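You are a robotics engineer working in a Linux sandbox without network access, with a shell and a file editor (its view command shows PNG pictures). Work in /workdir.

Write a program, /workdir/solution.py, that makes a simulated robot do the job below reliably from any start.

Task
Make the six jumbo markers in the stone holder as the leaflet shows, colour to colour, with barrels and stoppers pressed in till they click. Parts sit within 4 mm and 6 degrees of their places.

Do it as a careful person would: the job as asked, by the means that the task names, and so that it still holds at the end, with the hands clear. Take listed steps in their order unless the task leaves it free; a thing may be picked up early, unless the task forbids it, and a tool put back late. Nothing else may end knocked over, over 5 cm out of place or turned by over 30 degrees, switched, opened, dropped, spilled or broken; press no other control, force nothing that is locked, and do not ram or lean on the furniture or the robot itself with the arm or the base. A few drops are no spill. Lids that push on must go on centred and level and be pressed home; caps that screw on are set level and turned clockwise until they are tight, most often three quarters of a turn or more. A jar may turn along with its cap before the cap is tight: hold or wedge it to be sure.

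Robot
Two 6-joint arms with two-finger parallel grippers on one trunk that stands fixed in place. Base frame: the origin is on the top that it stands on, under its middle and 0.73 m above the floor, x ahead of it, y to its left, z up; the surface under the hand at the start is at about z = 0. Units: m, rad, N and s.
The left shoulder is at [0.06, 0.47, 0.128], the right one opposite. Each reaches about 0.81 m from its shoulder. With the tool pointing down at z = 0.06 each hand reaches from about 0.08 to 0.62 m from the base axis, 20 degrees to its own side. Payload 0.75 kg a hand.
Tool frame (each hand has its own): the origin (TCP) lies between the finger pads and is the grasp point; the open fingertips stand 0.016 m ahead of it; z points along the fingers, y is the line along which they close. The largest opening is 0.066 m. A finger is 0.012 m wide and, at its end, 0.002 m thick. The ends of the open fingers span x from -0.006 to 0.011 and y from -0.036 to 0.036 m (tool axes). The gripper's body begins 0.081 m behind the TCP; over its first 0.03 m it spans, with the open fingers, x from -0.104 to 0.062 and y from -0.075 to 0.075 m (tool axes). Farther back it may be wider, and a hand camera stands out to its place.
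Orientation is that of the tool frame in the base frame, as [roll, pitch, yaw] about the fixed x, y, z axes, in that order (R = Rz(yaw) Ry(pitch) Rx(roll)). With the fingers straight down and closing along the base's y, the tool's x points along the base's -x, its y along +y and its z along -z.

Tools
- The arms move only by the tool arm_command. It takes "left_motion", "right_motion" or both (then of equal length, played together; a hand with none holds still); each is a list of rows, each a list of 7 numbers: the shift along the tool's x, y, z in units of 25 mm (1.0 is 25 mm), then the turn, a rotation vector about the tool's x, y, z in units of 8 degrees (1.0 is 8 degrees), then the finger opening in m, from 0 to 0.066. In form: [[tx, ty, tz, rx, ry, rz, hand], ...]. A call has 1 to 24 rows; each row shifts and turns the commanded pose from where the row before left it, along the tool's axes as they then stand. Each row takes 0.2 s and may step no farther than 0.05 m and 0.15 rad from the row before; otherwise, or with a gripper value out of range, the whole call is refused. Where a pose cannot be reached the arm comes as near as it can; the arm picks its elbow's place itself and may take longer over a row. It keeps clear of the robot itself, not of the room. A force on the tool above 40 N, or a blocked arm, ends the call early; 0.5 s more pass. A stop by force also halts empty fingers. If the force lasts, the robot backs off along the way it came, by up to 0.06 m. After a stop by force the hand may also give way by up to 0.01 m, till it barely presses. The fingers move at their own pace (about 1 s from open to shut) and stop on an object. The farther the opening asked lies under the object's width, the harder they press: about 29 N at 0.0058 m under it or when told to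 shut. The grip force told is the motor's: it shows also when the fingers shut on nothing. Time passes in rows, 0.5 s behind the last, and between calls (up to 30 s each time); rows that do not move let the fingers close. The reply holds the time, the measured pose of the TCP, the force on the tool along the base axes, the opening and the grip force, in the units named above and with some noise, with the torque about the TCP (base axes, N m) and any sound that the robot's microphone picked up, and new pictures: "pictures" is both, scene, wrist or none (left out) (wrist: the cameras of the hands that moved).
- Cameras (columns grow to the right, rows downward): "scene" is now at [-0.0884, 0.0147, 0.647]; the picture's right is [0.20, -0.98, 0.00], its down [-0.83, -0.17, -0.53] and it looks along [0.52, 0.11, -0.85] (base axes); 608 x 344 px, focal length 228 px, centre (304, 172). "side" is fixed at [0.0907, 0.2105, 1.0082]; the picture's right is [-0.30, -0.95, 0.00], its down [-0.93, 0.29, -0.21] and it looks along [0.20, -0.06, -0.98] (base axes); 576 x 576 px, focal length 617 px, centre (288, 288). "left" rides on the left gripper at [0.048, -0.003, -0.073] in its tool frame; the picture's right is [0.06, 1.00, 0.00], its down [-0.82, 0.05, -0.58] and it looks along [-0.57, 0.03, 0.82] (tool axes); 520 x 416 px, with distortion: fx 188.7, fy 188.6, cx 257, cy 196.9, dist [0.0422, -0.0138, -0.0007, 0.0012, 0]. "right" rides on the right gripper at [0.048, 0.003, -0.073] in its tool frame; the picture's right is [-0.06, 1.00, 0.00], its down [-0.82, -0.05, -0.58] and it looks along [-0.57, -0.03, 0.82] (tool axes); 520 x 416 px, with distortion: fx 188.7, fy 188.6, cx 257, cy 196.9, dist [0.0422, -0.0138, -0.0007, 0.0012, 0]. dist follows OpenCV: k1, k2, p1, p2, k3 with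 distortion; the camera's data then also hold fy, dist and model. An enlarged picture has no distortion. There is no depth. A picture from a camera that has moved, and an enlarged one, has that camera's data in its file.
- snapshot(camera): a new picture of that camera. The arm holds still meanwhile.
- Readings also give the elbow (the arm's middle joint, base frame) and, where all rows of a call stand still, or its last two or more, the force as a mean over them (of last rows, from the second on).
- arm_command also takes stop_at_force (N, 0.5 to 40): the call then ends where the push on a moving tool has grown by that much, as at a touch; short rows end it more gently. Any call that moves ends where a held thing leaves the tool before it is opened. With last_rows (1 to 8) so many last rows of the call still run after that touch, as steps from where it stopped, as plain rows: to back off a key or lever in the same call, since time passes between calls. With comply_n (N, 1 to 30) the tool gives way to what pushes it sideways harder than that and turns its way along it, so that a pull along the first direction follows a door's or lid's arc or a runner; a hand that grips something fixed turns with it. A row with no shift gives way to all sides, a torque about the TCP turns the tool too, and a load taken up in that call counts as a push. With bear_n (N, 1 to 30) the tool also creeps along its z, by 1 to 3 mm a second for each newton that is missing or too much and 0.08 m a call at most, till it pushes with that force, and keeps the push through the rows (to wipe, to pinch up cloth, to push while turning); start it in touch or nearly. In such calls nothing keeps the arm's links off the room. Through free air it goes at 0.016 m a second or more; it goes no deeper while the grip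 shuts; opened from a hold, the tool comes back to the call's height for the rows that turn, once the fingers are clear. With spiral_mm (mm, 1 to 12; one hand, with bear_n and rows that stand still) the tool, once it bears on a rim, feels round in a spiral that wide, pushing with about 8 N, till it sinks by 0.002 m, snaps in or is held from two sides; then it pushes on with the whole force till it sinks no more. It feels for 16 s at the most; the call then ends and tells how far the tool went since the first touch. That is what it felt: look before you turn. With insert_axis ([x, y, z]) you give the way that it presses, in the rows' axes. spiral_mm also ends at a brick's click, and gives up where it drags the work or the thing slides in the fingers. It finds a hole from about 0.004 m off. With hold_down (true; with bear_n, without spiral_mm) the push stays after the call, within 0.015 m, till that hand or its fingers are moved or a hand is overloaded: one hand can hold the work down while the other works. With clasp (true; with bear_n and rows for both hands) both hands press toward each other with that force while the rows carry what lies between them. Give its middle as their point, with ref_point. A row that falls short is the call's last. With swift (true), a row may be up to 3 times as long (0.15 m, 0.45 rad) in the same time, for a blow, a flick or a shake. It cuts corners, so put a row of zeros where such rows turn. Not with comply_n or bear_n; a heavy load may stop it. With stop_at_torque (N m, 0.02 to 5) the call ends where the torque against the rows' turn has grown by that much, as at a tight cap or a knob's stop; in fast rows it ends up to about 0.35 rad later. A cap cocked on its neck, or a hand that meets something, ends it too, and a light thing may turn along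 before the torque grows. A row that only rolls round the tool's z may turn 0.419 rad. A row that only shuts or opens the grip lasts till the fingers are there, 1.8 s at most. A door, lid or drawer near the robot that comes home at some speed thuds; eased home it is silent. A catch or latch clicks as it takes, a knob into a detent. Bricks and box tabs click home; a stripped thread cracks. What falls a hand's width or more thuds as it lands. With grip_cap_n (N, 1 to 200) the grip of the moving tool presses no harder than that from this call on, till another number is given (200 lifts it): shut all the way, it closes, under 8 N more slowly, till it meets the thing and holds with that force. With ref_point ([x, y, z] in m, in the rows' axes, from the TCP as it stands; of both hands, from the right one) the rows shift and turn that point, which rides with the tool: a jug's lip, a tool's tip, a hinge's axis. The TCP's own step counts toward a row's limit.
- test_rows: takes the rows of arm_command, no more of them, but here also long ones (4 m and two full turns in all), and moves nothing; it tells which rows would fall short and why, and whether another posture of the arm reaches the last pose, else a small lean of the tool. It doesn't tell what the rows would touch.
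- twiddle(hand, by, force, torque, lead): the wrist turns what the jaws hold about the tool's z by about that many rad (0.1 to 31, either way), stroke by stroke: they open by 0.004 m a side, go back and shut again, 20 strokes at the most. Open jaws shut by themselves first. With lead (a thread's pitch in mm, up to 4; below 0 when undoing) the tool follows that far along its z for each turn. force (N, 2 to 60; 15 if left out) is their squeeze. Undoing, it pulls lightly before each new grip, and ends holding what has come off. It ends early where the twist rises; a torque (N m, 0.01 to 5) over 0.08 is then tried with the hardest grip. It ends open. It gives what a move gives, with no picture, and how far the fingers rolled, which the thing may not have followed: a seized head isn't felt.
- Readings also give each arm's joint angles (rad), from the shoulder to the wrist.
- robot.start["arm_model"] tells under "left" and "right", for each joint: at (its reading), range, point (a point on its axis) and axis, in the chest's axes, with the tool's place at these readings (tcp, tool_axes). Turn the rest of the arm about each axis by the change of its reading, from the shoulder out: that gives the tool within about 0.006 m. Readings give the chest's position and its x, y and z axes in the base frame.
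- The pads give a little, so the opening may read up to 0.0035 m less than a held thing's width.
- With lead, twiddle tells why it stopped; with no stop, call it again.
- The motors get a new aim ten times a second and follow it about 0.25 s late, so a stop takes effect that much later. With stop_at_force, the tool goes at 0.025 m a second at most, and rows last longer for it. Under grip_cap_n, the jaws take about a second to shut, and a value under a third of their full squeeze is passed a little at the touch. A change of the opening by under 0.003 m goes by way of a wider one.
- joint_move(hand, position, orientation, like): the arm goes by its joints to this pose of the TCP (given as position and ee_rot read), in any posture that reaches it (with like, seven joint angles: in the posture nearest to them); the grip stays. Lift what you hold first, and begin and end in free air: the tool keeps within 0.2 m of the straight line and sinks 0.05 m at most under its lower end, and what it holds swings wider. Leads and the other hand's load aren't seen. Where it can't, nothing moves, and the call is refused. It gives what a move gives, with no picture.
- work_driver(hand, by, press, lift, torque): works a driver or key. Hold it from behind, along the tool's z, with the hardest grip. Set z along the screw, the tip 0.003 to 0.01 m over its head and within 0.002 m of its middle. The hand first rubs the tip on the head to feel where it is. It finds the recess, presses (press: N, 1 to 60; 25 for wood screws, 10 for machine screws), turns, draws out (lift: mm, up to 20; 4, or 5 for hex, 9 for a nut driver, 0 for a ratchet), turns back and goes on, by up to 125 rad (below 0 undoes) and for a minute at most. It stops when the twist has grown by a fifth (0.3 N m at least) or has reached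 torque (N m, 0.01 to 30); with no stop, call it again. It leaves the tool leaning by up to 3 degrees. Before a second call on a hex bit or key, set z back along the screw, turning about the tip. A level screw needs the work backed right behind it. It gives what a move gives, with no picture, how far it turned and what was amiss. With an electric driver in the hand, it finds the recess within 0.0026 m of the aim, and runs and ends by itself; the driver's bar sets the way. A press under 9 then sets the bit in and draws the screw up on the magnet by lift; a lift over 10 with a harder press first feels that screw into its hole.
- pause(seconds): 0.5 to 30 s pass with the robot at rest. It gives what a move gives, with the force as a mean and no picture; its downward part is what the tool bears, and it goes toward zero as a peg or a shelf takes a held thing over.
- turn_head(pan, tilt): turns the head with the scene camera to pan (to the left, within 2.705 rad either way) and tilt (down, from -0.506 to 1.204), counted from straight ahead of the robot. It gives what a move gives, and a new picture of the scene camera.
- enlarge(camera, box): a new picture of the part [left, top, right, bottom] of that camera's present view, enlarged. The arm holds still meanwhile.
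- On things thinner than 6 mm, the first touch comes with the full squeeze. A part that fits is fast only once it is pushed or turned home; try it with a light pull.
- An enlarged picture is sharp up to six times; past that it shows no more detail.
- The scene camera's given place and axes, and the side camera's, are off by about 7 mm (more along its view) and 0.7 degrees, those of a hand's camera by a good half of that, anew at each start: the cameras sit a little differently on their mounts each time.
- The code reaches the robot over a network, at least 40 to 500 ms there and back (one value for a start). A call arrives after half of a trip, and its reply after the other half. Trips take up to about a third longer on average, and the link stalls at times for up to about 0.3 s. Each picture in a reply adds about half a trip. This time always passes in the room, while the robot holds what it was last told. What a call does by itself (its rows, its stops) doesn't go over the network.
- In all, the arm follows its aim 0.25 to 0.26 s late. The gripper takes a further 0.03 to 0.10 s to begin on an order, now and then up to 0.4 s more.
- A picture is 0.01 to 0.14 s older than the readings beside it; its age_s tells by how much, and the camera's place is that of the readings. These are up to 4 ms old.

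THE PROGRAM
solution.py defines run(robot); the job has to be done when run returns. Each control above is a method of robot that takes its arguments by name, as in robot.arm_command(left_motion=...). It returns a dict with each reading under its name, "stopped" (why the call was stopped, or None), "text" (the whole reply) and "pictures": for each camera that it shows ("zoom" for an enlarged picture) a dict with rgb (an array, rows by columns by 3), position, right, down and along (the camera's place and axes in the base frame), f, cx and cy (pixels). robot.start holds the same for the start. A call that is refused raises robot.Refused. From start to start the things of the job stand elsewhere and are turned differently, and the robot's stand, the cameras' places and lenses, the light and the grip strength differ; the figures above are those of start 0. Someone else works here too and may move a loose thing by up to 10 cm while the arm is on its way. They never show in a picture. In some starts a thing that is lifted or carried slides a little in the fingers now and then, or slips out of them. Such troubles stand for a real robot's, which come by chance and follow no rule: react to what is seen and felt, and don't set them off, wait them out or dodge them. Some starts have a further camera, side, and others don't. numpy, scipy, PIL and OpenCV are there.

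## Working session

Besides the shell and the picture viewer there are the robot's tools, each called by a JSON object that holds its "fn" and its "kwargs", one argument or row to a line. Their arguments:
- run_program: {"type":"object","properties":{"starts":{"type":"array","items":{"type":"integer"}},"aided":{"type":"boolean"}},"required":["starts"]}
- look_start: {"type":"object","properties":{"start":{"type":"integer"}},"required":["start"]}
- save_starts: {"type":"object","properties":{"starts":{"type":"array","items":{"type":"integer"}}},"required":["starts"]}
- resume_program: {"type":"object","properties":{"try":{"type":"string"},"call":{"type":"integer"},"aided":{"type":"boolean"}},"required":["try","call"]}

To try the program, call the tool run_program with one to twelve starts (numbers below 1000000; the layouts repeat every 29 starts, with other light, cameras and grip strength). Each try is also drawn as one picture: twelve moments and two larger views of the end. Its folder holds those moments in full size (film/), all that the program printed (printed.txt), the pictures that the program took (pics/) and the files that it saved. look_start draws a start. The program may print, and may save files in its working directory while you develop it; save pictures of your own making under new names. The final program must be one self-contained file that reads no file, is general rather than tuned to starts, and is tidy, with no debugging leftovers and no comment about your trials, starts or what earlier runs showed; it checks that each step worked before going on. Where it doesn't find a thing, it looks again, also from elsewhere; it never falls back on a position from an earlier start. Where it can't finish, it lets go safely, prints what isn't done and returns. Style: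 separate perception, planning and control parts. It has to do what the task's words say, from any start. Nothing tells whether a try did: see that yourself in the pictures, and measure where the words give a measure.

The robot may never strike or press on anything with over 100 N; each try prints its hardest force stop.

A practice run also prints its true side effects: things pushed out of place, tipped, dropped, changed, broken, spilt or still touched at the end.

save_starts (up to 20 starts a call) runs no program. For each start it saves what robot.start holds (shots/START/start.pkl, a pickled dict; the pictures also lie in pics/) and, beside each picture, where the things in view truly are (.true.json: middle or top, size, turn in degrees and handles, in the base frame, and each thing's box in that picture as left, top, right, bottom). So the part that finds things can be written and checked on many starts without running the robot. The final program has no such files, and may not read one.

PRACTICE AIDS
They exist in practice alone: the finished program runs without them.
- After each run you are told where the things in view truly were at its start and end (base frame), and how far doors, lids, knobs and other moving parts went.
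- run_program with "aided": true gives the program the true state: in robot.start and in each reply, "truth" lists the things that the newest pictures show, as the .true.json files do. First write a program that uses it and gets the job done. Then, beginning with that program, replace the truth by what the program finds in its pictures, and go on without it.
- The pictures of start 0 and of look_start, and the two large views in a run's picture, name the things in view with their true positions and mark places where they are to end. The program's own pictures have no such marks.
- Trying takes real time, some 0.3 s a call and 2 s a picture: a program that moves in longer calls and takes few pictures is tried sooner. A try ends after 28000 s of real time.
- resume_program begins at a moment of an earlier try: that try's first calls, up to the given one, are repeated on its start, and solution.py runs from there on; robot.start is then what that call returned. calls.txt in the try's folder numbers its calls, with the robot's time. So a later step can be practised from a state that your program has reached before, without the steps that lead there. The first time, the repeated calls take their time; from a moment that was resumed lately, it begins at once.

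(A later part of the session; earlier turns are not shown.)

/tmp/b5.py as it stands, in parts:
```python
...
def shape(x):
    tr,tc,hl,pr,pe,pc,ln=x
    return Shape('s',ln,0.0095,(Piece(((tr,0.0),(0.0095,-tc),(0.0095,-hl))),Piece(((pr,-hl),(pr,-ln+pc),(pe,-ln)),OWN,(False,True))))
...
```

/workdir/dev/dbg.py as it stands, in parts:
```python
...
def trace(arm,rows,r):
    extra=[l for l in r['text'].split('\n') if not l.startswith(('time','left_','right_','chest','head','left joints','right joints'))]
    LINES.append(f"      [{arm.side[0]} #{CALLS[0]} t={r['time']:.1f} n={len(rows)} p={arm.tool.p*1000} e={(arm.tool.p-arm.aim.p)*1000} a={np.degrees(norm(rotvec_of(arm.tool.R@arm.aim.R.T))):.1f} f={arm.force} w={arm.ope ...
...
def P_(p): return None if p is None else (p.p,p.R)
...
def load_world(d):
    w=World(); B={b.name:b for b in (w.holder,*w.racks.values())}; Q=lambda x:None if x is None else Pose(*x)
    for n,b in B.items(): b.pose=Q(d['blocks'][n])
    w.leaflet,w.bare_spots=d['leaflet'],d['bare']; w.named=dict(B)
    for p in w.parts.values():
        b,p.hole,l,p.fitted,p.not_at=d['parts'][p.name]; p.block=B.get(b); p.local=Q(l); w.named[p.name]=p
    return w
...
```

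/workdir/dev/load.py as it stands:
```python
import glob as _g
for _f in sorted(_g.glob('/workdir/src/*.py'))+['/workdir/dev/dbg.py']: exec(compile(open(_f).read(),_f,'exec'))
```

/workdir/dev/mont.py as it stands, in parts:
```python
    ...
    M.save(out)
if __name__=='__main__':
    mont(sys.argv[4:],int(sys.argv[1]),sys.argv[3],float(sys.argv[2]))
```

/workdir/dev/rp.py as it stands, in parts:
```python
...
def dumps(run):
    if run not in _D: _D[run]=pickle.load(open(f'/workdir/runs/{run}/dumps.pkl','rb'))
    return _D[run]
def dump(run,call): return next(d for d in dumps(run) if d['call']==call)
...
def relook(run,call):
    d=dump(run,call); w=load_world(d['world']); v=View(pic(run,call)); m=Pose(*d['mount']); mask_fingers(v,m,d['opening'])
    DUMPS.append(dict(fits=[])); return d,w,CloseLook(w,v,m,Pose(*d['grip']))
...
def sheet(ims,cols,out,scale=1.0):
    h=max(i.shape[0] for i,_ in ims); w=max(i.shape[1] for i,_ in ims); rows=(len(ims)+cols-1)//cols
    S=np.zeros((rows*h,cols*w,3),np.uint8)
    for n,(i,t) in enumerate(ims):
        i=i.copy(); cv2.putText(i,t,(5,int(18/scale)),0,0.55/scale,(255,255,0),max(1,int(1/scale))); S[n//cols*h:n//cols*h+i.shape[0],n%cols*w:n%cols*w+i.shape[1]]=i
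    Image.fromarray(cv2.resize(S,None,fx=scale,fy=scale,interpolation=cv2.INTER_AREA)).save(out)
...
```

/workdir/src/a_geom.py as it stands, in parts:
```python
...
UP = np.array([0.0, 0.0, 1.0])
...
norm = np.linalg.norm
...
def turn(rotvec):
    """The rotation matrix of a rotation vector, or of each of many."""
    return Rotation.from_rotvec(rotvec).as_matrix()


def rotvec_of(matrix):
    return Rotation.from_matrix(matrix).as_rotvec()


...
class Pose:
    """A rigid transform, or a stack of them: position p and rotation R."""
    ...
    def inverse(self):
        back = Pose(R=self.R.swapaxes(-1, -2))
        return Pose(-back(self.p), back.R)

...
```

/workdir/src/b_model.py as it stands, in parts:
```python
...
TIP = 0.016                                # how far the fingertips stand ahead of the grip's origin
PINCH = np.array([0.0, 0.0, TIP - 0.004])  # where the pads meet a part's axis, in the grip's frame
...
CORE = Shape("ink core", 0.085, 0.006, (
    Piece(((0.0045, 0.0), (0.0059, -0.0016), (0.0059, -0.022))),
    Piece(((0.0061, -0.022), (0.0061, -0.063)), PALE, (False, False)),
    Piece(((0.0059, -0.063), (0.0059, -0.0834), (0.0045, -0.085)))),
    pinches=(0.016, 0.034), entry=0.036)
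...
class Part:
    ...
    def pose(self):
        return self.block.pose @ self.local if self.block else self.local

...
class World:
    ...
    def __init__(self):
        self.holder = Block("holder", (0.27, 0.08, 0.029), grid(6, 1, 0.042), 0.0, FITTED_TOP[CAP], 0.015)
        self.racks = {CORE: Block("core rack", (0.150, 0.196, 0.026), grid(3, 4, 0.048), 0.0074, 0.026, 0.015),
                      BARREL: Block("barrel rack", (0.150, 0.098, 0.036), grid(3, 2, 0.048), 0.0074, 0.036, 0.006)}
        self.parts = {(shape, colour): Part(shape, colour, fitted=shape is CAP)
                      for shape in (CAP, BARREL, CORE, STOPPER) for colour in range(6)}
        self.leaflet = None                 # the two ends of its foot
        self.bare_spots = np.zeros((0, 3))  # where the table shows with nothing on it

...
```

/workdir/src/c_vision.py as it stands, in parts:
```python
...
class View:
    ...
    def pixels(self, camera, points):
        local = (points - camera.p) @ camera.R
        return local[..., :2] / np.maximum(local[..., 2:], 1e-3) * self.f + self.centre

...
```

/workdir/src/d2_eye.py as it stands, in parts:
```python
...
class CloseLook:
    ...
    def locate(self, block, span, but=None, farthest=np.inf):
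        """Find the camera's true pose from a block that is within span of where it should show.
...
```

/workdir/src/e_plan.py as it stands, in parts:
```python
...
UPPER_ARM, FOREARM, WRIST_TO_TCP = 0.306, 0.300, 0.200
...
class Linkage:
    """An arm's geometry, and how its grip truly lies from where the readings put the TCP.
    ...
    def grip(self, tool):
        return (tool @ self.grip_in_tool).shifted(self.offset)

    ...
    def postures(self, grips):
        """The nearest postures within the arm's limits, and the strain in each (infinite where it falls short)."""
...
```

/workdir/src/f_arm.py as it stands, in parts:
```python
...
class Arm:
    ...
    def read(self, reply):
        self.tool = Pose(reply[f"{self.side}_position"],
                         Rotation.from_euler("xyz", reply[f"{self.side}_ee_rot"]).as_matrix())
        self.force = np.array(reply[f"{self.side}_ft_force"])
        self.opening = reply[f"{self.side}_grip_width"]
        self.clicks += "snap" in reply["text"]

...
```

View /tmp/see.png

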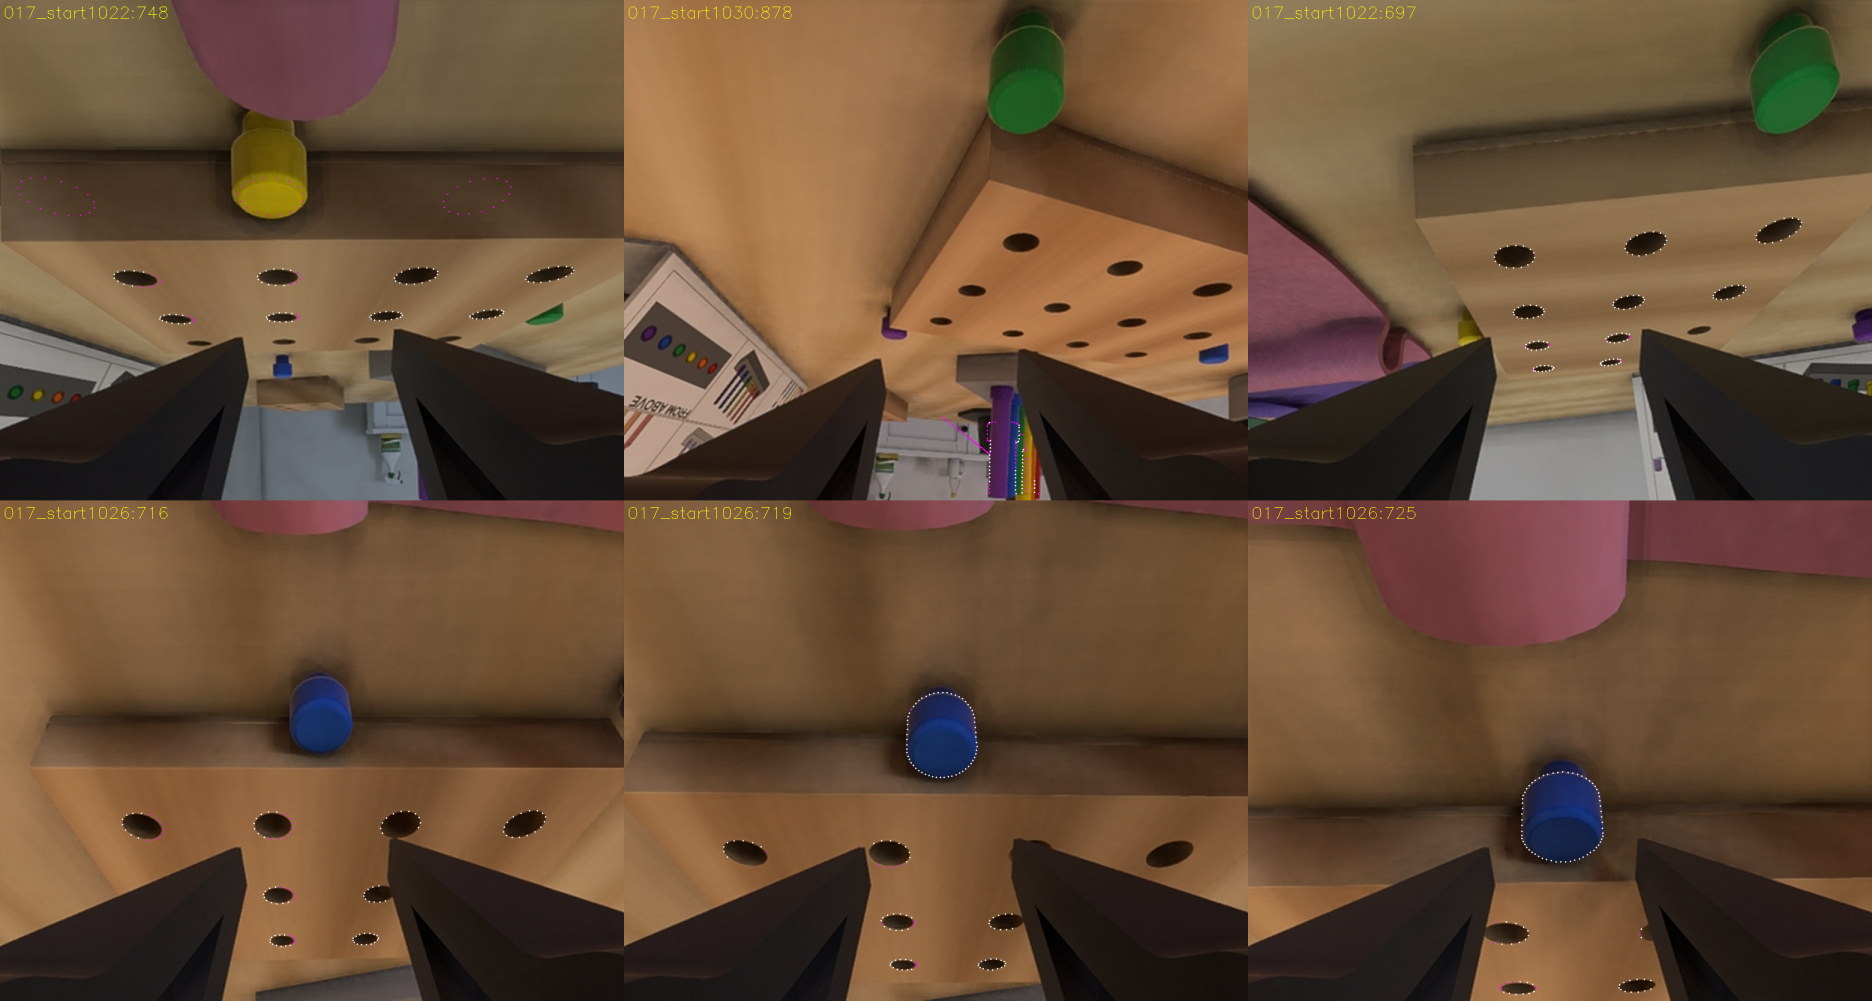

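```bash
cd /workdir; for s in 1019 1021 1022 1024 1027 1029 1030; do echo == $s; grep -v '   loose' runs/017_start$s/trace.txt | grep -v '^      \[' | grep -B6 -m3 'REPLAN put' | sed 's/np.float64//g' | cut -c1-135; done
```

```text
== 1019
  LOOK #322 right span 0.004
    held kept red ink core 68 0.63 [-9.13  0.02 -2.47] 33.14 [37.33 -0.41 68.71]
    held moved red ink core 19 0.9 [ 22.97  -1.12 -38.88] -22.6 [-9.69 -0.07 39.59]
    locate holder 130 0.86 [-0.35 -0.04  0.02] [ 0.02  0.04 -0.  ]
  offset right [ 7.18 -8.42  1.58] [ 0.47  1.   -3.25]
    measure red barrel 85 0.81 [ 0.09  0.1  -0.03] [-0.    0.01  1.  ]
REPLAN put
== 1021
  LOOK #714 left span 0.004
    held kept red stopper 45 0.8 [-1.06  0.03  7.28] 20.91 [ 6.44 -0.01 26.9 ]
    held moved red stopper 31 1.0 [ 6.42 -0.2   3.71] -26.01 [-2.79 -0.21 22.58]
    locate holder 411 0.94 [ 0.15 -0.16 -0.12] [0.01 0.   0.09]
  offset left [ -9.06 -10.29   0.92] [ 0.68  0.26 -2.19]
    measure red barrel 115 0.93 [ 0.14 -0.1  -0.02] [0. 0. 1.]
REPLAN put
--
  depth -1.3 push -0.2 tip [ 0.37 -0.34  1.28] top [ 0.46 -0.26  1.28]
  depth 0.2 push 1.0 tip [ 0.11 -0.57 -0.19] top [ 0.17 -0.55 -0.19]
  depth 0.1 push 3.5 tip [ 0.12 -0.08 -0.11] top [ 0.18 -0.21 -0.11]
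  depth 0.3 push 3.7 tip [ 0.05  0.15 -0.29] top [ 0.18  0.   -0.3 ]
  depth 0.5 push 5.2 tip [-0.49  0.11 -0.51] top [-0.33 -0.01 -0.51]
  depth 0.8 push 6.4 tip [-0.27  0.31 -0.75] top [-0.15  0.27 -0.75]
REPLAN put
== 1022
  offset left [0.69 1.05 0.52] [0.16 0.9  0.62]
    measure red barrel 68 0.91 [-0.09 -0.1  -0.02] [ 0.   -0.01  1.  ]
  lowered 0 [-0.37  0.32  0.76]
  depth -0.7 push 0.3 tip [ 0.37 -0.32  0.74] top [ 0.45 -0.23  0.74]
  depth 2.5 push 0.4 tip [ 0.36  0.13 -2.46] top [ 0.45  0.18 -2.46]
  depth 3.1 push 8.2 tip [ 0.47 -1.27 -3.07] top [ 0.55 -1.07 -3.07]
REPLAN put
--
    measure red barrel 65 0.92 [0.04 0.12 0.  ] [-0.    0.01  1.  ]
  lowered 0 [-0.41 -0.01 -1.12]
  depth -2.6 push -0.2 tip [0.41 0.02 2.62] top [0.41 0.13 2.62]
  depth -0.2 push 0.4 tip [ 0.53 -0.46  0.21] top [ 0.52 -0.29  0.21]
  depth 2.2 push 2.3 tip [ 0.43 -0.19 -2.19] top [ 0.42 -0.   -2.19]
  depth 2.8 push 9.6 tip [ 0.75 -2.26 -2.8 ] top [ 0.72 -1.88 -2.81]
REPLAN put
== 1024
== 1027
    measure orange barrel 104 0.99 [0.06 0.16 0.1 ] [-0.   -0.01  1.  ]
  lowered 0 [-0.72 -0.95 -0.95]
  depth -2.4 push -0.4 tip [0.72 0.94 2.45] top [1.74 1.82 2.45]
  depth -1.6 push 4.7 tip [1.04 1.64 1.59] top [1.76 1.97 1.59]
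  depth -1.8 push 4.0 tip [0.78 0.9  1.8 ] top [1.17 1.28 1.8 ]
  depth -1.8 push 6.7 tip [0.22 0.03 1.81] top [0.71 0.23 1.81]
REPLAN put
== 1029
  LOOK #818 left span 0.004
    held kept blue stopper 46 0.67 [-3.06  0.02  7.83] 49.25 [12.85 -0.04 21.53]
    held moved blue stopper 52 0.88 [-6.09  0.57 17.27] 89.06 [14.89 -0.04 17.61]
    locate holder 396 0.89 [1.4  0.14 0.13] [ 0.07  0.01 -0.22]
  offset left [20.52  2.13  1.05] [-1.52 -0.64 -0.03]
    measure blue barrel 108 0.98 [ 0.36 -0.01  0.04] [-0.   -0.01  1.  ]
REPLAN put
== 1030
  LOOK #722 left span 0.004
    held kept orange stopper 40 0.74 [-4.41 -0.16  9.68] 19.71 [ 2.67  0.25 29.45]
    held moved orange stopper 29 0.97 [ 3.35 -0.06  5.7 ] -23.09 [-4.88  0.35 25.01]
    locate holder 340 0.85 [0.07 0.13 0.15] [ 0.08  0.06 -0.26]
  offset left [-1.8  -9.13  4.38] [-2.47 -2.4   4.05]
    measure orange barrel 116 0.87 [-0.04 -0.    0.1 ] [ 0.01 -0.03  1.  ]
REPLAN put
--
  found purple stopper 1.04 [(1.04), (0.84), (0.78), (0.62), (0.5), (0.0), (0.0), (-0.0)]
PUT orange stopper left 0.1 [0.13 0.09 0.02]
  LOOK #767 left span 0.04
    held kept orange stopper 18 0.58 [3.76 0.13 5.57] -32.24 [-7.44  0.54 23.33]
    held moved orange stopper 33 0.73 [2.91 0.15 2.53] 3.73 [ 4.27  0.18 23.49]
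    locate holder 30 1.0 [-1.88 -1.65  3.1 ] [ 0.45 -0.18 -0.07]
REPLAN put
PUT orange stopper left 5.5 final
  LOOK #770 left span 0.04
    held kept orange stopper 31 0.66 [2.37 0.17 3.26] 4.45 [ 4.   -0.03 24.19]
    held moved orange stopper 45 0.82 [-5.02  0.13 10.02] 25.84 [ 4.13  0.65 28.91]
    locate holder 330 0.9 [7.58 0.04 8.18] [ 0.82 -0.07 -1.55]
  offset left [-2.25 -9.93  1.81] [-3.16 -2.86  2.84]
REPLAN put
```

```bash
cd /workdir; export OMP_NUM_THREADS=1 OPENBLAS_NUM_THREADS=1; cat > dev/calib_data.py <<'E'
exec(open('/workdir/dev/rp.py').read())
def looks_of(run):
    D=[d for d in dumps(run)]; out=[]; epoch=0
    for i,d in enumerate(D):
        if d['kind']=='survey': epoch+=1; continue
        nxt=next((e for e in D[i+1:] if e['kind']=='look' and e['side']==d['side']),None)
        if nxt is None or np.allclose(nxt['git'][1],d['git'][1]): continue
        f=[f for f in d['fits'] if f[1].startswith('locate') and f[0]==d['call']]
        if not f: continue
        L=Linkage(d['shoulder']); L.offset=d['offset']; L.grip_in_tool=Pose(*d['git'])
        tool=L.tool(Pose(*d['grip']))
        L2=Linkage(d['shoulder']); L2.offset=nxt['offset']; L2.grip_in_tool=Pose(*nxt['git'])
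        L0=Linkage(d['shoulder']); L0.grip_in_tool=Pose()
        q=L0.postures(tool[None])[0][0]
        name=f[0][1][7:]
        out.append(dict(call=d['call'],side=d['side'],tool=tool,seen=L2.grip(tool),prior=Pose(*d['grip']),q=q,block=name,bpose=Pose(*d['world']['blocks'][name]),n=int(f[0][3].sum()),epoch=epoch,span=d['span'],held=d['held'],shoulder=d['shoulder'],mount=Pose(*d['mount'])))
    return out
E
cat > /tmp/t2.py <<'E'
exec(open('/workdir/dev/calib_data.py').read())
for run in ('017_start1028','017_start1030'):
    L=looks_of(run)
    for side in ('left','right'):
        print(run,side)
        for l in L:
            if l['side']==side and l['span']==0.012 and l['n']>100:
                print(l['call'],l['block'][:6],l['epoch'],np.round(np.degrees(l['q'])).astype(int),'off',(l['seen'].p-l['tool'].p)*1000,'rot(tool)',np.degrees(rotvec_of(l['tool'].R.T@l['seen'].R)))
E
python3 /tmp/t2.py | head -90
```

```text
017_start1028 left
17 barrel 1 [-45 116  -5   6  67 -16] off [-6.99  5.    0.16] rot(tool) [ 0.75 -0.1  -1.48]
35 holder 1 [-73  54   4   2  78  -2] off [-4.99  9.12  0.37] rot(tool) [ 0.85 -0.57 -1.19]
56 holder 1 [-73  53   0   3  76  -2] off [-4.89  8.42  1.39] rot(tool) [ 0.89 -0.4  -1.2 ]
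62 barrel 1 [-14 125  -1 -13  76  48] off [-5.67  5.55  1.11] rot(tool) [ 0.35 -1.27 -1.04]
81 holder 1 [-73  65  -2   2  71  -2] off [-5.37  8.49  0.04] rot(tool) [ 0.84 -0.59 -1.18]
102 holder 1 [-72  63  -6   1  69  -2] off [-5.59  8.49  1.31] rot(tool) [ 0.72 -0.5  -1.24]
108 barrel 1 [-56 112  -7   6  65 -16] off [-6.29  5.52 -0.41] rot(tool) [ 0.88  0.02 -1.27]
125 holder 1 [-73  72  -4   3  70  -2] off [-5.71  8.31  0.21] rot(tool) [ 0.81 -0.45 -1.25]
146 holder 1 [-72  70  -9   2  68  -2] off [-5.7   7.76  1.14] rot(tool) [ 0.77 -0.43 -1.34]
152 barrel 1 [-72 117  -5  16  73 -54] off [-8.59  4.98  0.  ] rot(tool) [ 0.55  0.61 -1.06]
169 holder 1 [-72  81  -7   2  66  -1] off [-4.9   8.36  0.82] rot(tool) [ 1.02 -0.38 -1.59]
189 holder 1 [-72  79 -11   3  63  -2] off [-5.66  7.56  0.65] rot(tool) [ 0.8  -0.33 -1.44]
195 barrel 1 [-28 118  -5   0  67   3] off [-6.48  3.27  0.32] rot(tool) [ 0.57 -0.39 -1.58]
212 holder 1 [-71  88  -7   2  66   0] off [-5.68  7.76  0.06] rot(tool) [ 0.94 -0.38 -1.53]
233 holder 1 [-71  86 -12   1  64   0] off [-6.03  7.2   1.3 ] rot(tool) [ 0.84 -0.28 -1.49]
239 barrel 1 [-53 126  -1   8  72 -22] off [-7.13  3.73 -0.01] rot(tool) [ 0.7   0.3  -1.52]
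256 holder 1 [-71  97  -7   2  66   0] off [-6.09  6.9   0.32] rot(tool) [ 0.82 -0.2  -1.47]
276 holder 1 [-70  95 -12   1  63   0] off [-6.91 13.13  1.34] rot(tool) [ 0.95 -0.28 -1.56]
689 holder 11 [-72  86 -11   2  53   0] off [-4.35  7.44 -0.15] rot(tool) [ 0.85 -0.39 -1.77]
017_start1028 right
289 core r 2 [ 48 103 -20 -15  47  42] off [-4.21  4.53 -3.25] rot(tool) [ 0.67 -0.82 -6.44]
306 holder 2 [71 74  4 -1 71  8] off [-0.88 -0.09 -2.53] rot(tool) [ 1.12  0.19 -6.12]
327 holder 2 [70 73 -1  0 67  7] off [-1.1  -0.49 -2.45] rot(tool) [ 1.05  0.32 -6.12]
333 core r 2 [ 23  96 -21  21  48 -42] off [-4.9   5.22 -4.98] rot(tool) [-0.05  0.64 -6.46]
350 holder 2 [70 68  6  5 72 -3] off [-0.94  0.04 -4.21] rot(tool) [ 0.98  0.5  -5.95]
370 holder 2 [70 67  1  6 68 -5] off [-1.01 -0.54 -3.78] rot(tool) [ 0.96  0.53 -6.09]
376 core r 2 [ 40  87 -21  22  49 -45] off [-2.53  5.37 -5.5 ] rot(tool) [-0.61  0.99 -7.19]
393 holder 2 [75 58 11  1 78  6] off [-0.66  0.74 -3.73] rot(tool) [ 0.96  0.49 -5.89]
411 holder 2 [75 59  5  1 73  6] off [-1.08 -0.39 -3.2 ] rot(tool) [ 1.1   0.24 -6.02]
417 core r 2 [ 25  92 -25  35  44 -59] off [-2.89  7.68 -6.14] rot(tool) [-0.88  0.54 -6.93]
434 holder 2 [78 56  9 -1 68  8] off [-1.46 -0.12 -4.1 ] rot(tool) [ 0.66  0.19 -6.36]
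451 holder 2 [77 57  3  1 62  7] off [-1.59 -0.37 -3.85] rot(tool) [ 0.78  0.23 -6.25]
457 core r 2 [ 29  97 -24  36  46 -64] off [ 0.1   7.68 -6.27] rot(tool) [-1.44  0.92 -7.5 ]
475 holder 2 [77 48 12  5 70 -2] off [-0.12  0.11 -5.02] rot(tool) [ 0.44  0.64 -6.04]
492 holder 2 [76 50  6  8 63 -4] off [-0.79  0.3  -4.49] rot(tool) [ 0.54  0.79 -6.04]
498 core r 2 [ 24  83 -27  50  51 -86] off [ 0.22 14.32 -6.88] rot(tool) [-2.99  0.58 -8.19]
561 holder 3 [68 76 -8  5 56 -2] off [-0.67 -0.64 -4.29] rot(tool) [ 0.77  0.4  -6.3 ]
580 holder 3 [ 68  76 -11   6  52  -4] off [-8.59  7.24 -4.34] rot(tool) [ 0.63  0.44 -6.4 ]
644 holder 11 [74 64 -3  1 57  4] off [-1.21 -0.48 -4.57] rot(tool) [ 0.76  0.33 -6.31]
017_start1030 left
17 barrel 1 [-10  93 -11   6  66 -36] off [-6.18 -8.55  3.04] rot(tool) [-0.74 -4.31  3.44]
35 holder 1 [-68 114  -3  -2  73  -1] off [-2.77 -7.31  2.82] rot(tool) [-2.23 -3.08  3.54]
61 holder 1 [-68 114  -7  -2  70  -1] off [-2.92 -7.23  3.08] rot(tool) [-2.27 -3.13  3.8 ]
67 barrel 1 [  0 107  -9  -7  66   9] off [-8.71 -2.91  0.37] rot(tool) [-3.42 -2.59  3.5 ]
84 holder 1 [-72 103  -6   8  75 -46] off [ -6.5  -10.68   3.56] rot(tool) [ 0.32 -4.23  3.4 ]
103 holder 1 [-71 102 -11   8  72 -47] off [ -6.49 -11.03   3.68] rot(tool) [ 0.42 -4.12  3.59]
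109 barrel 1 [-16  88 -11   5  65 -31] off [-5.74 -9.46  2.58] rot(tool) [-0.94 -3.81  3.7 ]
126 holder 1 [-70  96  -7   9  73 -44] off [ -6.59 -11.25   3.91] rot(tool) [ 0.1  -4.06  3.49]
146 holder 1 [-69  95 -12   9  70 -45] off [ -6.77 -11.65   3.96] rot(tool) [ 0.17 -4.19  3.76]
152 barrel 1 [-10  94 -11 -16  68  41] off [-6.74 -2.   -1.54] rot(tool) [-3.77 -0.35  3.63]
169 holder 1 [-66  90  -8   8  71 -40] off [ -7.12 -10.81   3.71] rot(tool) [-0.06 -4.17  3.64]
189 holder 1 [-66  89 -12   9  67 -43] off [ -7.67 -11.69   3.82] rot(tool) [ 0.03 -4.02  3.9 ]
195 barrel 1 [  3  98 -11  -5  64   1] off [-8.43 -4.35  1.7 ] rot(tool) [-3.12 -2.92  3.7 ]
212 holder 1 [-64  81  -7   8  72 -38] off [ -7.46 -11.13   3.58] rot(tool) [-0.3  -3.96  3.51]
232 holder 1 [-64  80 -12   8  69 -40] off [ -7.74 -11.82   3.76] rot(tool) [-0.2  -3.99  3.83]
238 barrel 1 [-11 103 -10  -3  64  -3] off [-5.19 -5.35  1.86] rot(tool) [-2.58 -2.89  4.41]
255 holder 1 [-63  74  -6   7  72 -37] off [ -7.4  -11.16   3.56] rot(tool) [-0.36 -3.77  3.39]
278 holder 1 [-62  73 -11   7  68 -38] off [ -8.17 -11.54   3.8 ] rot(tool) [-0.28 -3.87  3.68]
332 core r 2 [-64  45  -7  -6  52   4] off [-12.69  -6.12   2.82] rot(tool) [-2.13 -3.06  4.11]
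349 holder 2 [-59 125   8 -13  69  19] off [-2.56 -4.38  3.36] rot(tool) [-2.83 -1.94  3.82]
368 holder 2 [-57 124   5 -15  68  22] off [-2.42 -3.83  2.86] rot(tool) [-2.96 -1.72  3.88]
417 core r 2 [-67  45  -7   3  52 -12] off [-12.91  -6.68   3.77] rot(tool) [-1.4  -3.66  3.83]
434 holder 2 [-67 117   5   1  66  -8] off [-5.14 -7.66  4.74] rot(tool) [-1.63 -3.35  3.93]
452 holder 2 [-67 116   1   1  63  -9] off [-5.58 -7.66  5.01] rot(tool) [-1.65 -3.45  4.05]
458 core r 2 [-59  50 -10  -3  49  -1] off [-12.33  -5.6    3.25] rot(tool) [-2.1  -3.35  3.92]
474 holder 2 [-64 108   2   1  63  -7] off [-6.06 -7.69  4.94] rot(tool) [-1.78 -3.23  4.04]
494 holder 2 [-63 107  -3   0  60  -7] off [-6.29 -6.97  4.92] rot(tool) [-1.69 -3.31  4.21]
569 core r 4 [-62  40  -3   0  57  -6] off [-13.36  -6.85   3.47] rot(tool) [-1.52 -3.79  4.3 ]
584 holder 4 [-60  92  -1   0  61  -5] off [-7.21 -7.56  4.89] rot(tool) [-1.73 -3.17  4.07]
604 holder 4 [-60  92  -6  -1  57  -4] off [-7.77 -7.62  4.66] rot(tool) [-1.75 -3.27  4.21]
610 core r 4 [-58  44  -6   3  53 -12] off [-12.78  -7.47   3.63] rot(tool) [-0.6  -4.05  4.2 ]
648 holder 4 [-59  84  -7   0  54  -7] off [-13.47  -7.91   6.65] rot(tool) [-1.5  -3.61  4.39]
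678 holder 5 [-66 121  -2  -4  64   1] off [-3.69 -7.08  4.18] rot(tool) [-2.2  -2.99  4.02]
695 holder 5 [-65 120  -4  -5  63   3] off [-5.93 -8.1   3.82] rot(tool) [-2.28 -2.82  4.01]
717 holder 5 [-62 109  -5  -5  69   5] off [-2.59 -6.93  2.74] rot(tool) [-2.57 -2.5   3.82]
776 holder 7 [-79 108  -6  18  71 -56] off [ -8.34 -12.28   5.48] rot(tool) [ 1.21 -4.09  3.58]
798 holder 7 [-79 108  -9  19  69 -56] off [-17.33  -6.09   5.4 ] rot(tool) [ 1.25 -4.15  3.66]
821 holder 7 [-70 109 -10  13  49 -28] off [-10.05 -10.3    6.34] rot(tool) [-0.06 -3.81  4.39]
850 holder 7 [-70 108 -10  13  51 -28] off [ -9.34 -10.19   6.1 ] rot(tool) [-0.07 -3.78  4.33]
872 holder 7 [-71 107 -12  15  51 -29] off [-12.21  -5.92   6.39] rot(tool) [-0.05 -3.92  4.33]
936 holder 10 [-59  88 -10  -4  57   3] off [-7.02 -6.85  3.25] rot(tool) [-2.18 -3.05  4.08]
954 holder 10 [-59  88 -13  -5  54   4] off [-10.45 -12.16   3.83] rot(tool) [-2.11 -3.24  4.21]
974 holder 10 [-60  82 -10   1  55  -9] off [-8.99 -7.47  4.93] rot(tool) [-1.45 -3.68  4.21]
995 holder 10 [-60  83  -9   3  55 -13] off [-9.36 -8.35  4.8 ] rot(tool) [-1.21 -3.75  4.37]
1019 holder 10 [-46  64  -4 -29  92  96] off [-1.59 -6.24 -5.84] rot(tool) [-1.53  2.99  2.75]
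017_start1030 right
291 core r 2 [ 54  78 -21 -20  45  32] off [ -6.89 -10.33  -3.37] rot(tool) [-2.53  2.24  4.71]
308 core r 2 [ 63  75 -19 -17  50  28] off [-6.24 -9.88 -1.97] rot(tool) [-3.28  2.21  4.09]
376 core r 2 [ 49  72 -20 -16  45  24] off [-5.48 -9.17 -2.89] rot(tool) [-2.78  2.04  4.66]Exception ignored on flushing sys.stdout:
BrokenPipeError: [Errno 32] Broken pipe
```

```bash
cd /workdir; export OMP_NUM_THREADS=1 OPENBLAS_NUM_THREADS=1; cat > /tmp/mk.py <<'E'
exec(open('/workdir/dev/calib_data.py').read())
out={}
for n in range(1019,1031):
    run=f'017_start{n}'; L=looks_of(run)
    # drop looks whose offset was later changed by refind: compare with logged offsets
    log={}
    cur=None
    for l in open(f'/workdir/runs/{run}/trace.txt'):
        if l.startswith('  LOOK'): cur=int(l.split()[1][1:])
        if l.startswith('  offset'): log[cur]=np.array(l.split('[')[1].split(']')[0].split(),float)/1000
    keep_=[]
    for l in L:
        if l['call'] in log:
            l['seen']=Pose(l['tool'](np.array((0.0029,0,0.0008)))+log[l['call']],l['seen'].R)
            keep_.append({k:(P_(v) if isinstance(v,Pose) else v) for k,v in l.items()})
    out[n]=keep_
pickle.dump(out,open('/tmp/calib.pkl','wb'))
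print({k:len(v) for k,v in out.items()})
E
python3 /tmp/mk.py
cat > /tmp/t3.py <<'E'
exec(open('/workdir/dev/rp.py').read())
data=pickle.load(open('/tmp/calib.pkl','rb'))
def twists(q,sh):
    h,u,f,r,p,s=q
    Rh=turn(UP*h); side=Rh[:,1]
    Ru=Rotation.from_euler('ZY',[h,np.pi/2-u]).as_matrix(); Rf=Rotation.from_euler('ZY',[h,np.pi/2-f]).as_matrix()
    el=sh+UPPER_ARM*Ru[:,2]; wr=el+FOREARM*Rf[:,2]
    R4=Rf@turn(UP*r); R5=R4@turn(np.array([0,p,0])); tcp=wr+WRIST_TO_TCP*R5[:,2]
    return [(sh,UP),(sh,side),(el,side),(wr,Rf[:,2]),(wr,R4[:,1]),(wr,R5[:,2])],tcp
BL=['holder','core rack','barrel rack']
def feats(l,P):
    tool=Pose(*l['tool']); T,tcp=twists(l['q'],l['shoulder']); cols=[]
    tw=lambda pt,ax: np.r_[np.cross(ax,tool.p-pt),ax]
    for (pt,ax),s in zip(T,P['joint']): cols.append(s*tw(pt,ax))
    for (pt,ax),s in zip(T,P['sag']): cols.append(s*tw(pt,ax)*(np.cross(tcp-pt,-UP)@ax))
    for ax in np.eye(3):
        cols.append(P['bp']*np.r_[ax,0,0,0]); cols.append(P['br']*tw(np.array([0.25,0,0]),ax))
    for ax in tool.R.T:
        cols.append(P['tp']*np.r_[ax,0,0,0]); cols.append(P['tr']*tw(tool.p,ax))
    for ax in np.eye(3)[:2]:
        cols.append(P['scale']*np.r_[ax*((tool.p-(0.25,0,0))@ax),0,0,0])
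    for b in BL:
        on=l['block']==b
        for ax in np.eye(3)[:2]: cols.append(on*P['kp']*np.r_[ax,0,0,0])
        cols.append(on*P['kr']*tw(l['bpose'][0],UP))
    return np.array(cols).T
def run(P,verbose=False):
    errs=[]; old=[]
    for n,L in data.items():
        for side in ('left','right'):
            A=None; last=None
            for l in L:
                if l['side']!=side: continue
                tool,seen,prior=Pose(*l['tool']),Pose(*l['seen']),Pose(*l['prior'])
                y=np.r_[seen.p-tool.p,rotvec_of(seen.R@tool.R.T)]; F=feats(l,P)
                if A is None: A=np.eye(F.shape[1]); b=np.zeros(F.shape[1]); cnt=0
                if l['span']==0.04 and cnt>0:
                    Fp=F if not P.get('noblock') else feats(dict(l,block=None),P)
                    e=y-Fp@np.linalg.solve(A,b); errs.append(np.r_[e,cnt,l['n']]); old.append(np.r_[seen.p-prior.p,rotvec_of(seen.R@prior.R.T)])
                    if verbose and (norm(e[:3])>0.007 or norm(e[3:])>0.035): print(n,side,l['call'],l['block'],l['n'],cnt,e[:3]*1000,np.degrees(e[3:]),'| old',old[-1][:3]*1000,np.degrees(old[-1][3:]))
                if l['span']==0.04 or l['span']==0.012:
                    W=1/np.repeat([P['np'],P['nr']],3)**2*min(1,l['n']/200)**2
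                    A=A*1+F.T@(F*W[:,None]); b=b+F.T@(W*y); cnt+=1
    errs=np.array(errs); old=np.array(old)
    f=lambda e:(np.percentile(norm(e[:,:3],axis=1),[50,90,99])*1000,np.degrees(np.percentile(norm(e[:,3:6],axis=1),[50,90,99])))
    return f(errs),f(old)
P=dict(joint=[0.01,0.01,0.01,0.03,0.03,0.05],sag=[0,0.02,0.02,0.1,0.1,0],bp=0.01,br=0.01,tp=0.003,tr=0.01,kp=0.003,kr=0.01,scale=0.02,np=0.001,nr=0.005)
if __name__=='__main__':
    print(run(P,True))
    for k,v in (('sag',[0]*6),('kp',0),('kr',0),('scale',0),('tp',0),('tr',0),('br',0),('joint',[0.03]*6),('joint',[0.01,0.01,0.01,0.05,0.05,0.05]),('noblock',1),('np',0.002),('nr',0.01)):
        print(k,v,run(dict(P,**{k:v}))[0])
E
python3 /tmp/t3.py
```

```text
{1019: 82, 1020: 113, 1021: 131, 1022: 119, 1023: 112, 1024: 126, 1025: 108, 1026: 111, 1027: 118, 1028: 94, 1029: 115, 1030: 130}
1019 left 32 holder 311 2 [6.61 1.8  1.95] [-0.1   0.13 -0.63] | old [1.68 2.48 2.28] [-0.23  0.11 -0.91]
1019 right 316 holder 95 2 [ 1.04 -4.32  7.1 ] [-0.42 -0.16  0.6 ] | old [3.66 0.11 6.89] [-0.4  -0.47 -0.73]
1019 right 615 core rack 68 24 [ 7.57  6.44 -0.93] [-0.43  0.3  -0.94] | old [ 8.84  7.21 -4.09] [-0.79  0.78 -0.05]
1020 right 440 holder 265 2 [-1.83  4.72  1.18] [-2.03 -0.67 -0.3 ] | old [-7.01  3.73 -0.49] [-3.59 -0.69  1.49]
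1021 left 649 holder 81 54 [2.91 0.24 0.23] [ 0.28  0.48 -2.45] | old [ 0.87  0.81 -0.02] [-0.18  0.11 -0.57]
1021 right 538 holder 227 10 [-1.58 -6.89  3.89] [-0.22 -0.16 -0.67] | old [-13.02  -5.66   0.25] [-1.05  3.44  1.88]
1022 left 32 holder 194 2 [ 4.96  6.34 -0.44] [-0.05 -0.2  -0.26] | old [ 3.89  6.38 -1.41] [-0.07  0.37 -0.54]
1022 right 394 holder 143 6 [ 4.85 -5.01  8.  ] [-0.4   0.4   0.21] | old [ 8.78 -5.22 10.03] [-0.07 -3.43 -2.33]
1024 right 525 core rack 74 25 [-5.59  4.6   1.66] [ 0.66 -2.26 -1.02] | old [ 1.21  8.84 -1.03] [ 0.68 -1.83  0.84]
1024 right 614 holder 122 30 [9.07 2.94 1.15] [0.02 0.35 0.57] | old [ 4.15 -1.75 -1.64] [-0.2  -0.36 -0.45]
1024 right 805 holder 54 47 [-5.89 -0.76  4.02] [-0.49  0.28 -1.58] | old [-12.54  -0.91   0.59] [-0.37  1.29 -0.43]
1025 left 32 holder 106 2 [7.51 4.14 0.66] [ 0.36  0.29 -0.18] | old [ 4.3   7.65 -0.09] [ 2.08  1.88 -0.71]
1025 left 373 core rack 362 30 [-0.17 10.21 -1.21] [0.09 0.01 1.1 ] | old [ 5.11 11.09 -1.53] [-0.32 -0.5   1.89]
1025 right 303 holder 391 2 [ 4.73 -7.72  2.98] [-0.32  0.11  0.1 ] | old [  2.09 -10.62   2.35] [-1.01  0.49  0.99]
1027 left 32 holder 132 2 [0.75 9.09 0.45] [-0.36  0.18 -0.  ] | old [ 2.36  2.89 -0.13] [0.08 0.2  0.12]
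1027 left 708 holder 51 50 [ 5.26 -4.59  3.87] [ 0.95 -0.54  0.33] | old [ 2.24 -3.59 -2.56] [ 2.66 -0.93  0.42]
1027 right 767 holder 394 16 [-2.   -0.64 -0.64] [ 0.31 -0.73 -3.38] | old [-11.56   2.48  -0.69] [ 0.2  -0.94 -3.66]
1029 left 327 core rack 321 30 [ 3.15 -6.47 -2.76] [0.24 0.13 0.42] | old [-0.78 -6.45 -4.82] [-0.06  0.23  0.22]
1029 left 894 holder 236 64 [-1.    0.47  0.61] [ 0.28 -0.65  3.18] | old [-1.4  -4.55 -2.41] [2.93 1.48 0.52]
1030 left 32 holder 189 2 [-1.3   6.42  3.66] [-0.69  0.24 -0.41] | old [ 1.79 -1.44  0.42] [ 1.4  -1.01  0.78]
1030 left 329 core rack 400 30 [-4.53  6.08 -0.64] [-0.22 -0.23  0.21] | old [-6.11  4.3  -0.27] [ 1.23 -1.49  0.72]
1030 right 510 core rack 278 8 [ 4.55 -4.23  4.32] [ 3.33 -0.74  0.19] | old [ 6.21  4.03 17.59] [11.47  0.86 -0.02]
((array([1.63, 4.98, 9.54]), array([0.36, 1.12, 2.52])), (array([ 6.55, 12.66, 18.73]), array([1.42, 3.76, 9.97])))
sag [0, 0, 0, 0, 0, 0] (array([1.61, 5.1 , 9.45]), array([0.37, 1.13, 2.52]))
kp 0 (array([1.88, 5.49, 9.05]), array([0.38, 1.14, 2.48]))
kr 0 (array([1.65, 5.21, 9.35]), array([0.43, 1.08, 2.38]))
scale 0 (array([1.59, 5.24, 9.04]), array([0.36, 1.13, 2.5 ]))
tp 0 (array([1.85, 5.8 , 9.98]), array([0.39, 1.18, 2.52]))
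tr 0 (array([1.58, 5.2 , 9.59]), array([0.36, 1.15, 2.43]))
br 0 (array([1.73, 5.19, 9.73]), array([0.37, 1.14, 2.44]))
joint [0.03, 0.03, 0.03, 0.03, 0.03, 0.03] (array([ 1.65,  5.24, 10.09]), array([0.37, 1.16, 2.52]))
joint [0.01, 0.01, 0.01, 0.05, 0.05, 0.05] (array([1.64, 4.97, 9.69]), array([0.36, 1.14, 2.39]))
noblock 1 (array([ 2.59,  6.  , 10.34]), array([0.5 , 1.13, 2.42]))
np 0.002 (array([1.67, 5.23, 9.19]), array([0.36, 1.14, 2.5 ]))
nr 0.01 (array([1.59, 4.93, 9.37]), array([0.4 , 1.15, 2.56]))
```

```bash
cd /workdir; export OMP_NUM_THREADS=1 OPENBLAS_NUM_THREADS=1; cat > /tmp/t4.py <<'E'
exec(open('/workdir/dev/rp.py').read())
run='017_start1026'
D=dumps(run)
for d in D:
    if 700<d['call']<760:
        w=load_world(d['world']); r=w.racks[CORE].pose.inverse(); p=w.named['blue stopper']
        s=f"{d['call']} {d['kind']} stopper {r(p.pose.p)*1000 if p.local else None}"
        if d['kind']=='look':
            g=r@Pose(*d['grip']); s+=f" pinch {g(PINCH)*1000} axis {g.axis} corners {[g(np.array([x,y,TIP]))*1000 for x in (-0.005,) for y in (-0.017,0.017)]}"
        print(s)
E
python3 /tmp/t4.py;  grep -v '   loose' runs/017_start1026/trace.txt | grep -A40 -m1 'TROUBLE.*met some' | sed 's/np.float64//g' | cut -c1-165
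```

```text
712 look stopper [-85.1   -7.35  21.  ] pinch [181.1  104.69 169.92] axis [ 0.43 -0.18 -0.89] corners [array([180.57,  86.57, 168.8 ]), array([193.27, 118.11, 168.56])]
716 look stopper [-85.1   -7.35  21.  ] pinch [-92.78  -9.01  78.91] axis [ 0.44  0.02 -0.9 ] corners [array([-85.4 , -25.57,  77.78]), array([-87.68,   8.35,  77.28])]
719 look stopper [-84.32  -7.48  20.19] pinch [-84.9   -9.23  59.62] axis [ 0.44  0.02 -0.9 ] corners [array([-77.45, -25.76,  58.43]), array([-79.87,   8.16,  58.04])]
725 look stopper [-85.43  -6.49  21.13] pinch [-85.32  -6.5   28.73] axis [ 0.44  0.02 -0.9 ] corners [array([-78.15, -23.14,  27.39]), array([-80.  ,  10.81,  27.26])]
733 survey stopper [-85.41  -6.48  20.82]
736 look stopper [-85.01  -7.34  21.  ] pinch [-92.51  -8.46  80.63] axis [ 0.44 -0.01 -0.9 ] corners [array([-86.02, -25.39,  79.45]), array([-86.5 ,   8.6 ,  79.02])]
739 look stopper [-83.64  -7.52  19.02] pinch [-83.95 -10.07  59.63] axis [ 0.44 -0.   -0.9 ] corners [array([-77.44, -26.98,  58.43]), array([-77.96,   7.01,  58.07])]
744 look stopper [-85.02  -7.5   20.94] pinch [-85.32  -7.74  30.  ] axis [ 0.44  0.   -0.9 ] corners [array([-78.98, -24.71,  28.65]), array([-79.15,   9.29,  28.57])]
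751 look stopper None pinch [152.26 143.86 200.37] axis [ 0.42 -0.1  -0.9 ] corners [array([154.68, 125.91, 198.98]), array([162.02, 159.11, 198.86])]
754 look stopper None pinch [160.91 142.48 194.02] axis [ 0.46 -0.11 -0.88] corners [array([163.3 , 124.51, 192.95]), array([170.81, 157.67, 192.8 ])]
759 look stopper None pinch [163.62 143.33 165.11] axis [ 0.46 -0.1  -0.88] corners [array([166.06, 125.36, 163.98]), array([173.49, 158.54, 163.97])]
TROUBLE the right hand met something on its way down
      [r #727 t=817.2 n=8 p=[ 319.8 -251.8  258.2] e=[-0.   -1.   -7.37] a=1.1 f=[ 0.4  1.5 -3. ] w=33.8]  
      [r #728 t=821.3 n=17 p=[ 325.2 -473.7  266. ] e=[1.11 0.93 0.34] a=0.8 f=[2.7 0.  2.5] w=33.8]  
SURVEY #733
  block holder [0.24 0.03 0.  ] 431 0.88 16
  block core rack [ 0.32 -0.16  0.  ] 191 0.99 0
  block barrel rack [0.26 0.36 0.  ] 96 1.0 0
  found blue stopper 1.1 [(1.1), (0.84), (0.54), (0.45), (0.45)]
  found purple stopper 1.07 [(1.07), (0.68), (0.62), (0.5), (0.5), (0.0), (0.0), (0.0)]
TAKE blue stopper right 3.4 [ 0.33 -0.24  0.02] [-0. -0.  1.]
      [r #734 t=831.0 n=16 p=[ 317.8 -260.6  264.4] e=[-2.01 -3.03 -1.51] a=0.6 f=[-3.8 -2.  -4.1] w=33.8]  
      [r #735 t=832.9 n=6 p=[ 320.7 -258.5   93.8] e=[ 0.89 -0.93  5.14] a=0.7 f=[-0.7  0.9  2.5] w=33.8]  
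  LOOK #736 right span 0.04
    locate core rack 92 0.79 [ 2.06 -0.19  0.02] [-0.08  0.28  0.25]
  offset right [ 7.4   4.57 -0.49] [-1.16  0.51  0.87]
  found blue stopper 0.87 [(0.87), (0.7), (0.61), (0.42), (-0.0)]
      [r #737 t=835.1 n=1 p=[ 316.1 -252.1   93.9] e=[-2.58 -2.74  0.09] a=0.4 f=[-3.1 -3.3  0. ] w=33.8]  
      [r #738 t=836.0 n=1 p=[ 321.1 -249.8   72.9] e=[ 2.42 -0.44  5.58] a=0.6 f=[ 1.1 -0.5  2.8] w=33.8]  
  LOOK #739 right span 0.012
    locate core rack 62 0.74 [ 0.11  0.37 -1.  ] [0.22 0.15 0.08]
  offset right [ 7.3   5.12 -1.22] [-1.33  0.29  0.88]
    measure blue stopper 64 1.0 [-0.07 -1.38  1.91] [0. 0. 1.]
      [r #740 t=837.6 n=1 p=[ 318.4 -250.9   56.1] e=[ 1.94 -0.14  5.26] a=0.7 f=[0.2 0.4 2.8] w=33.8]  
      [r #741 t=838.5 n=1 p=[ 318.6 -251.6   48.1] e=[ 2.02 -0.66  4.44] a=0.7 f=[-0.1 -0.3  2.6] w=33.8]  
      [r #742 t=839.3 n=1 p=[ 319.2 -251.5   46.1] e=[ 2.58 -0.72  5.27] a=0.7 f=[0.4 0.  3.4] w=33.8]  
      [r #743 t=840.1 n=1 p=[ 318.9 -251.6   44. ] e=[ 2.54 -0.93  5.17] a=0.7 f=[ 0.4 -0.3  3.2] w=33.8]  
  lowered 0 [-0.23  0.32 -1.04]
  LOOK #744 right span 0.006
    locate core rack 30 0.79 [-1.88  0.26  0.3 ] [ 0.16 -0.36 -0.31]
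    measure blue stopper 64 1.0 [ 0.19 -0.46 -0.45] [0. 0. 1.]
      [r #745 t=841.6 n=1 p=[ 319.3 -251.1   35.5] e=[ 2.96 -0.35  4.65] a=0.7 f=[ 0.8 -0.6  3.2] w=33.8]  
      [r #746 t=842.4 n=1 p=[ 319.2 -251.2   32.6] e=[ 3.08 -0.13  5.06] a=0.6 f=[1.3 0.1 2.8] w=33.8]  
      [r #747 t=843.3 n=1 p=[ 318.8 -251.4   30.2] e=[ 2.84 -0.06  4.66] a=0.6 f=[0.9 0.1 2.8] w=33.8]  
  lowered 0 [ 0.08 -0.35 -0.72]
      [r #748 t=844.3 n=1 p=[ 318.2 -251.7   28.7] e=[ 2.24 -0.36  3.16] a=0.4 f=[-1.  -0.1  2.3] w=17.8]  
  took blue stopper [-2.55 -0.7   6.79] 26.064145422142378 [-0.44 -0.   -0.9 ]
PUT blue stopper right 0.0 final
      [r #749 t=846.4 n=7 p=[ 317.4 -252.8  211.4] e=[-0.8  -1.1  -6.74] a=0.9 f=[ 0.8  0.8 -2.6] w=17.8]  
      [r #750 t=850.6 n=18 p=[175.4  -9.  214.4] e=[-0.08 -4.71 -3.75] a=0.9 f=[-1.8 -5.6 -1.5] w=17.8]  
  LOOK #751 right span 0.04
    held kept blue stopper 52 0.96 [-2.94 -0.02  7.9 ] 28.27 [ 7.   -0.04 26.39]
```

```bash
cd /workdir; export OMP_NUM_THREADS=1 OPENBLAS_NUM_THREADS=1; cat > /tmp/t5.py <<'E'
exec(open('/workdir/dev/rp.py').read())
ims=[]
for run,call,name in (('017_start1026',716,'core rack'),('017_start1026',725,'core rack'),('017_start1022',697,'core rack'),('017_start1028',286,'core rack'),('017_start1028',14,'barrel rack'),('017_start1028',32,'holder')):
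    d,w,look=relook(run,call); b=w.named[name]; look.locate(b,d['span'])
    im=np.clip(look.view.rgb*255,0,255).astype(np.uint8); im=cv2.resize(im,None,fx=2,fy=2,interpolation=cv2.INTER_CUBIC)
    size=np.array({'core rack':(0.144,0.192,0.026),'barrel rack':(0.144,0.096,0.036),'holder':(0.27,0.08,0.029)}[name])
    for z in (0,1):
        c=b.pose(np.array([(-.5,-.5,z),(.5,-.5,z),(.5,.5,z),(-.5,.5,z)])*size)
        for p,q in zip(c,np.roll(c,-1,0)):
            pts=np.linspace(p,q,60); ok=(pts-look.camera.p)@look.camera.axis>0.02
            for u in look.view.pixels(look.camera,pts[ok]): cv2.circle(im,tuple(((u+.5)*2).astype(int)),1,(255,255,255) if z else (0,255,255),-1)
    ims.append((im,f'{run}:{call}'))
sheet(ims,3,'/tmp/see.png',0.62)
E
python3 /tmp/t5.py
```

```text
(no output)
```

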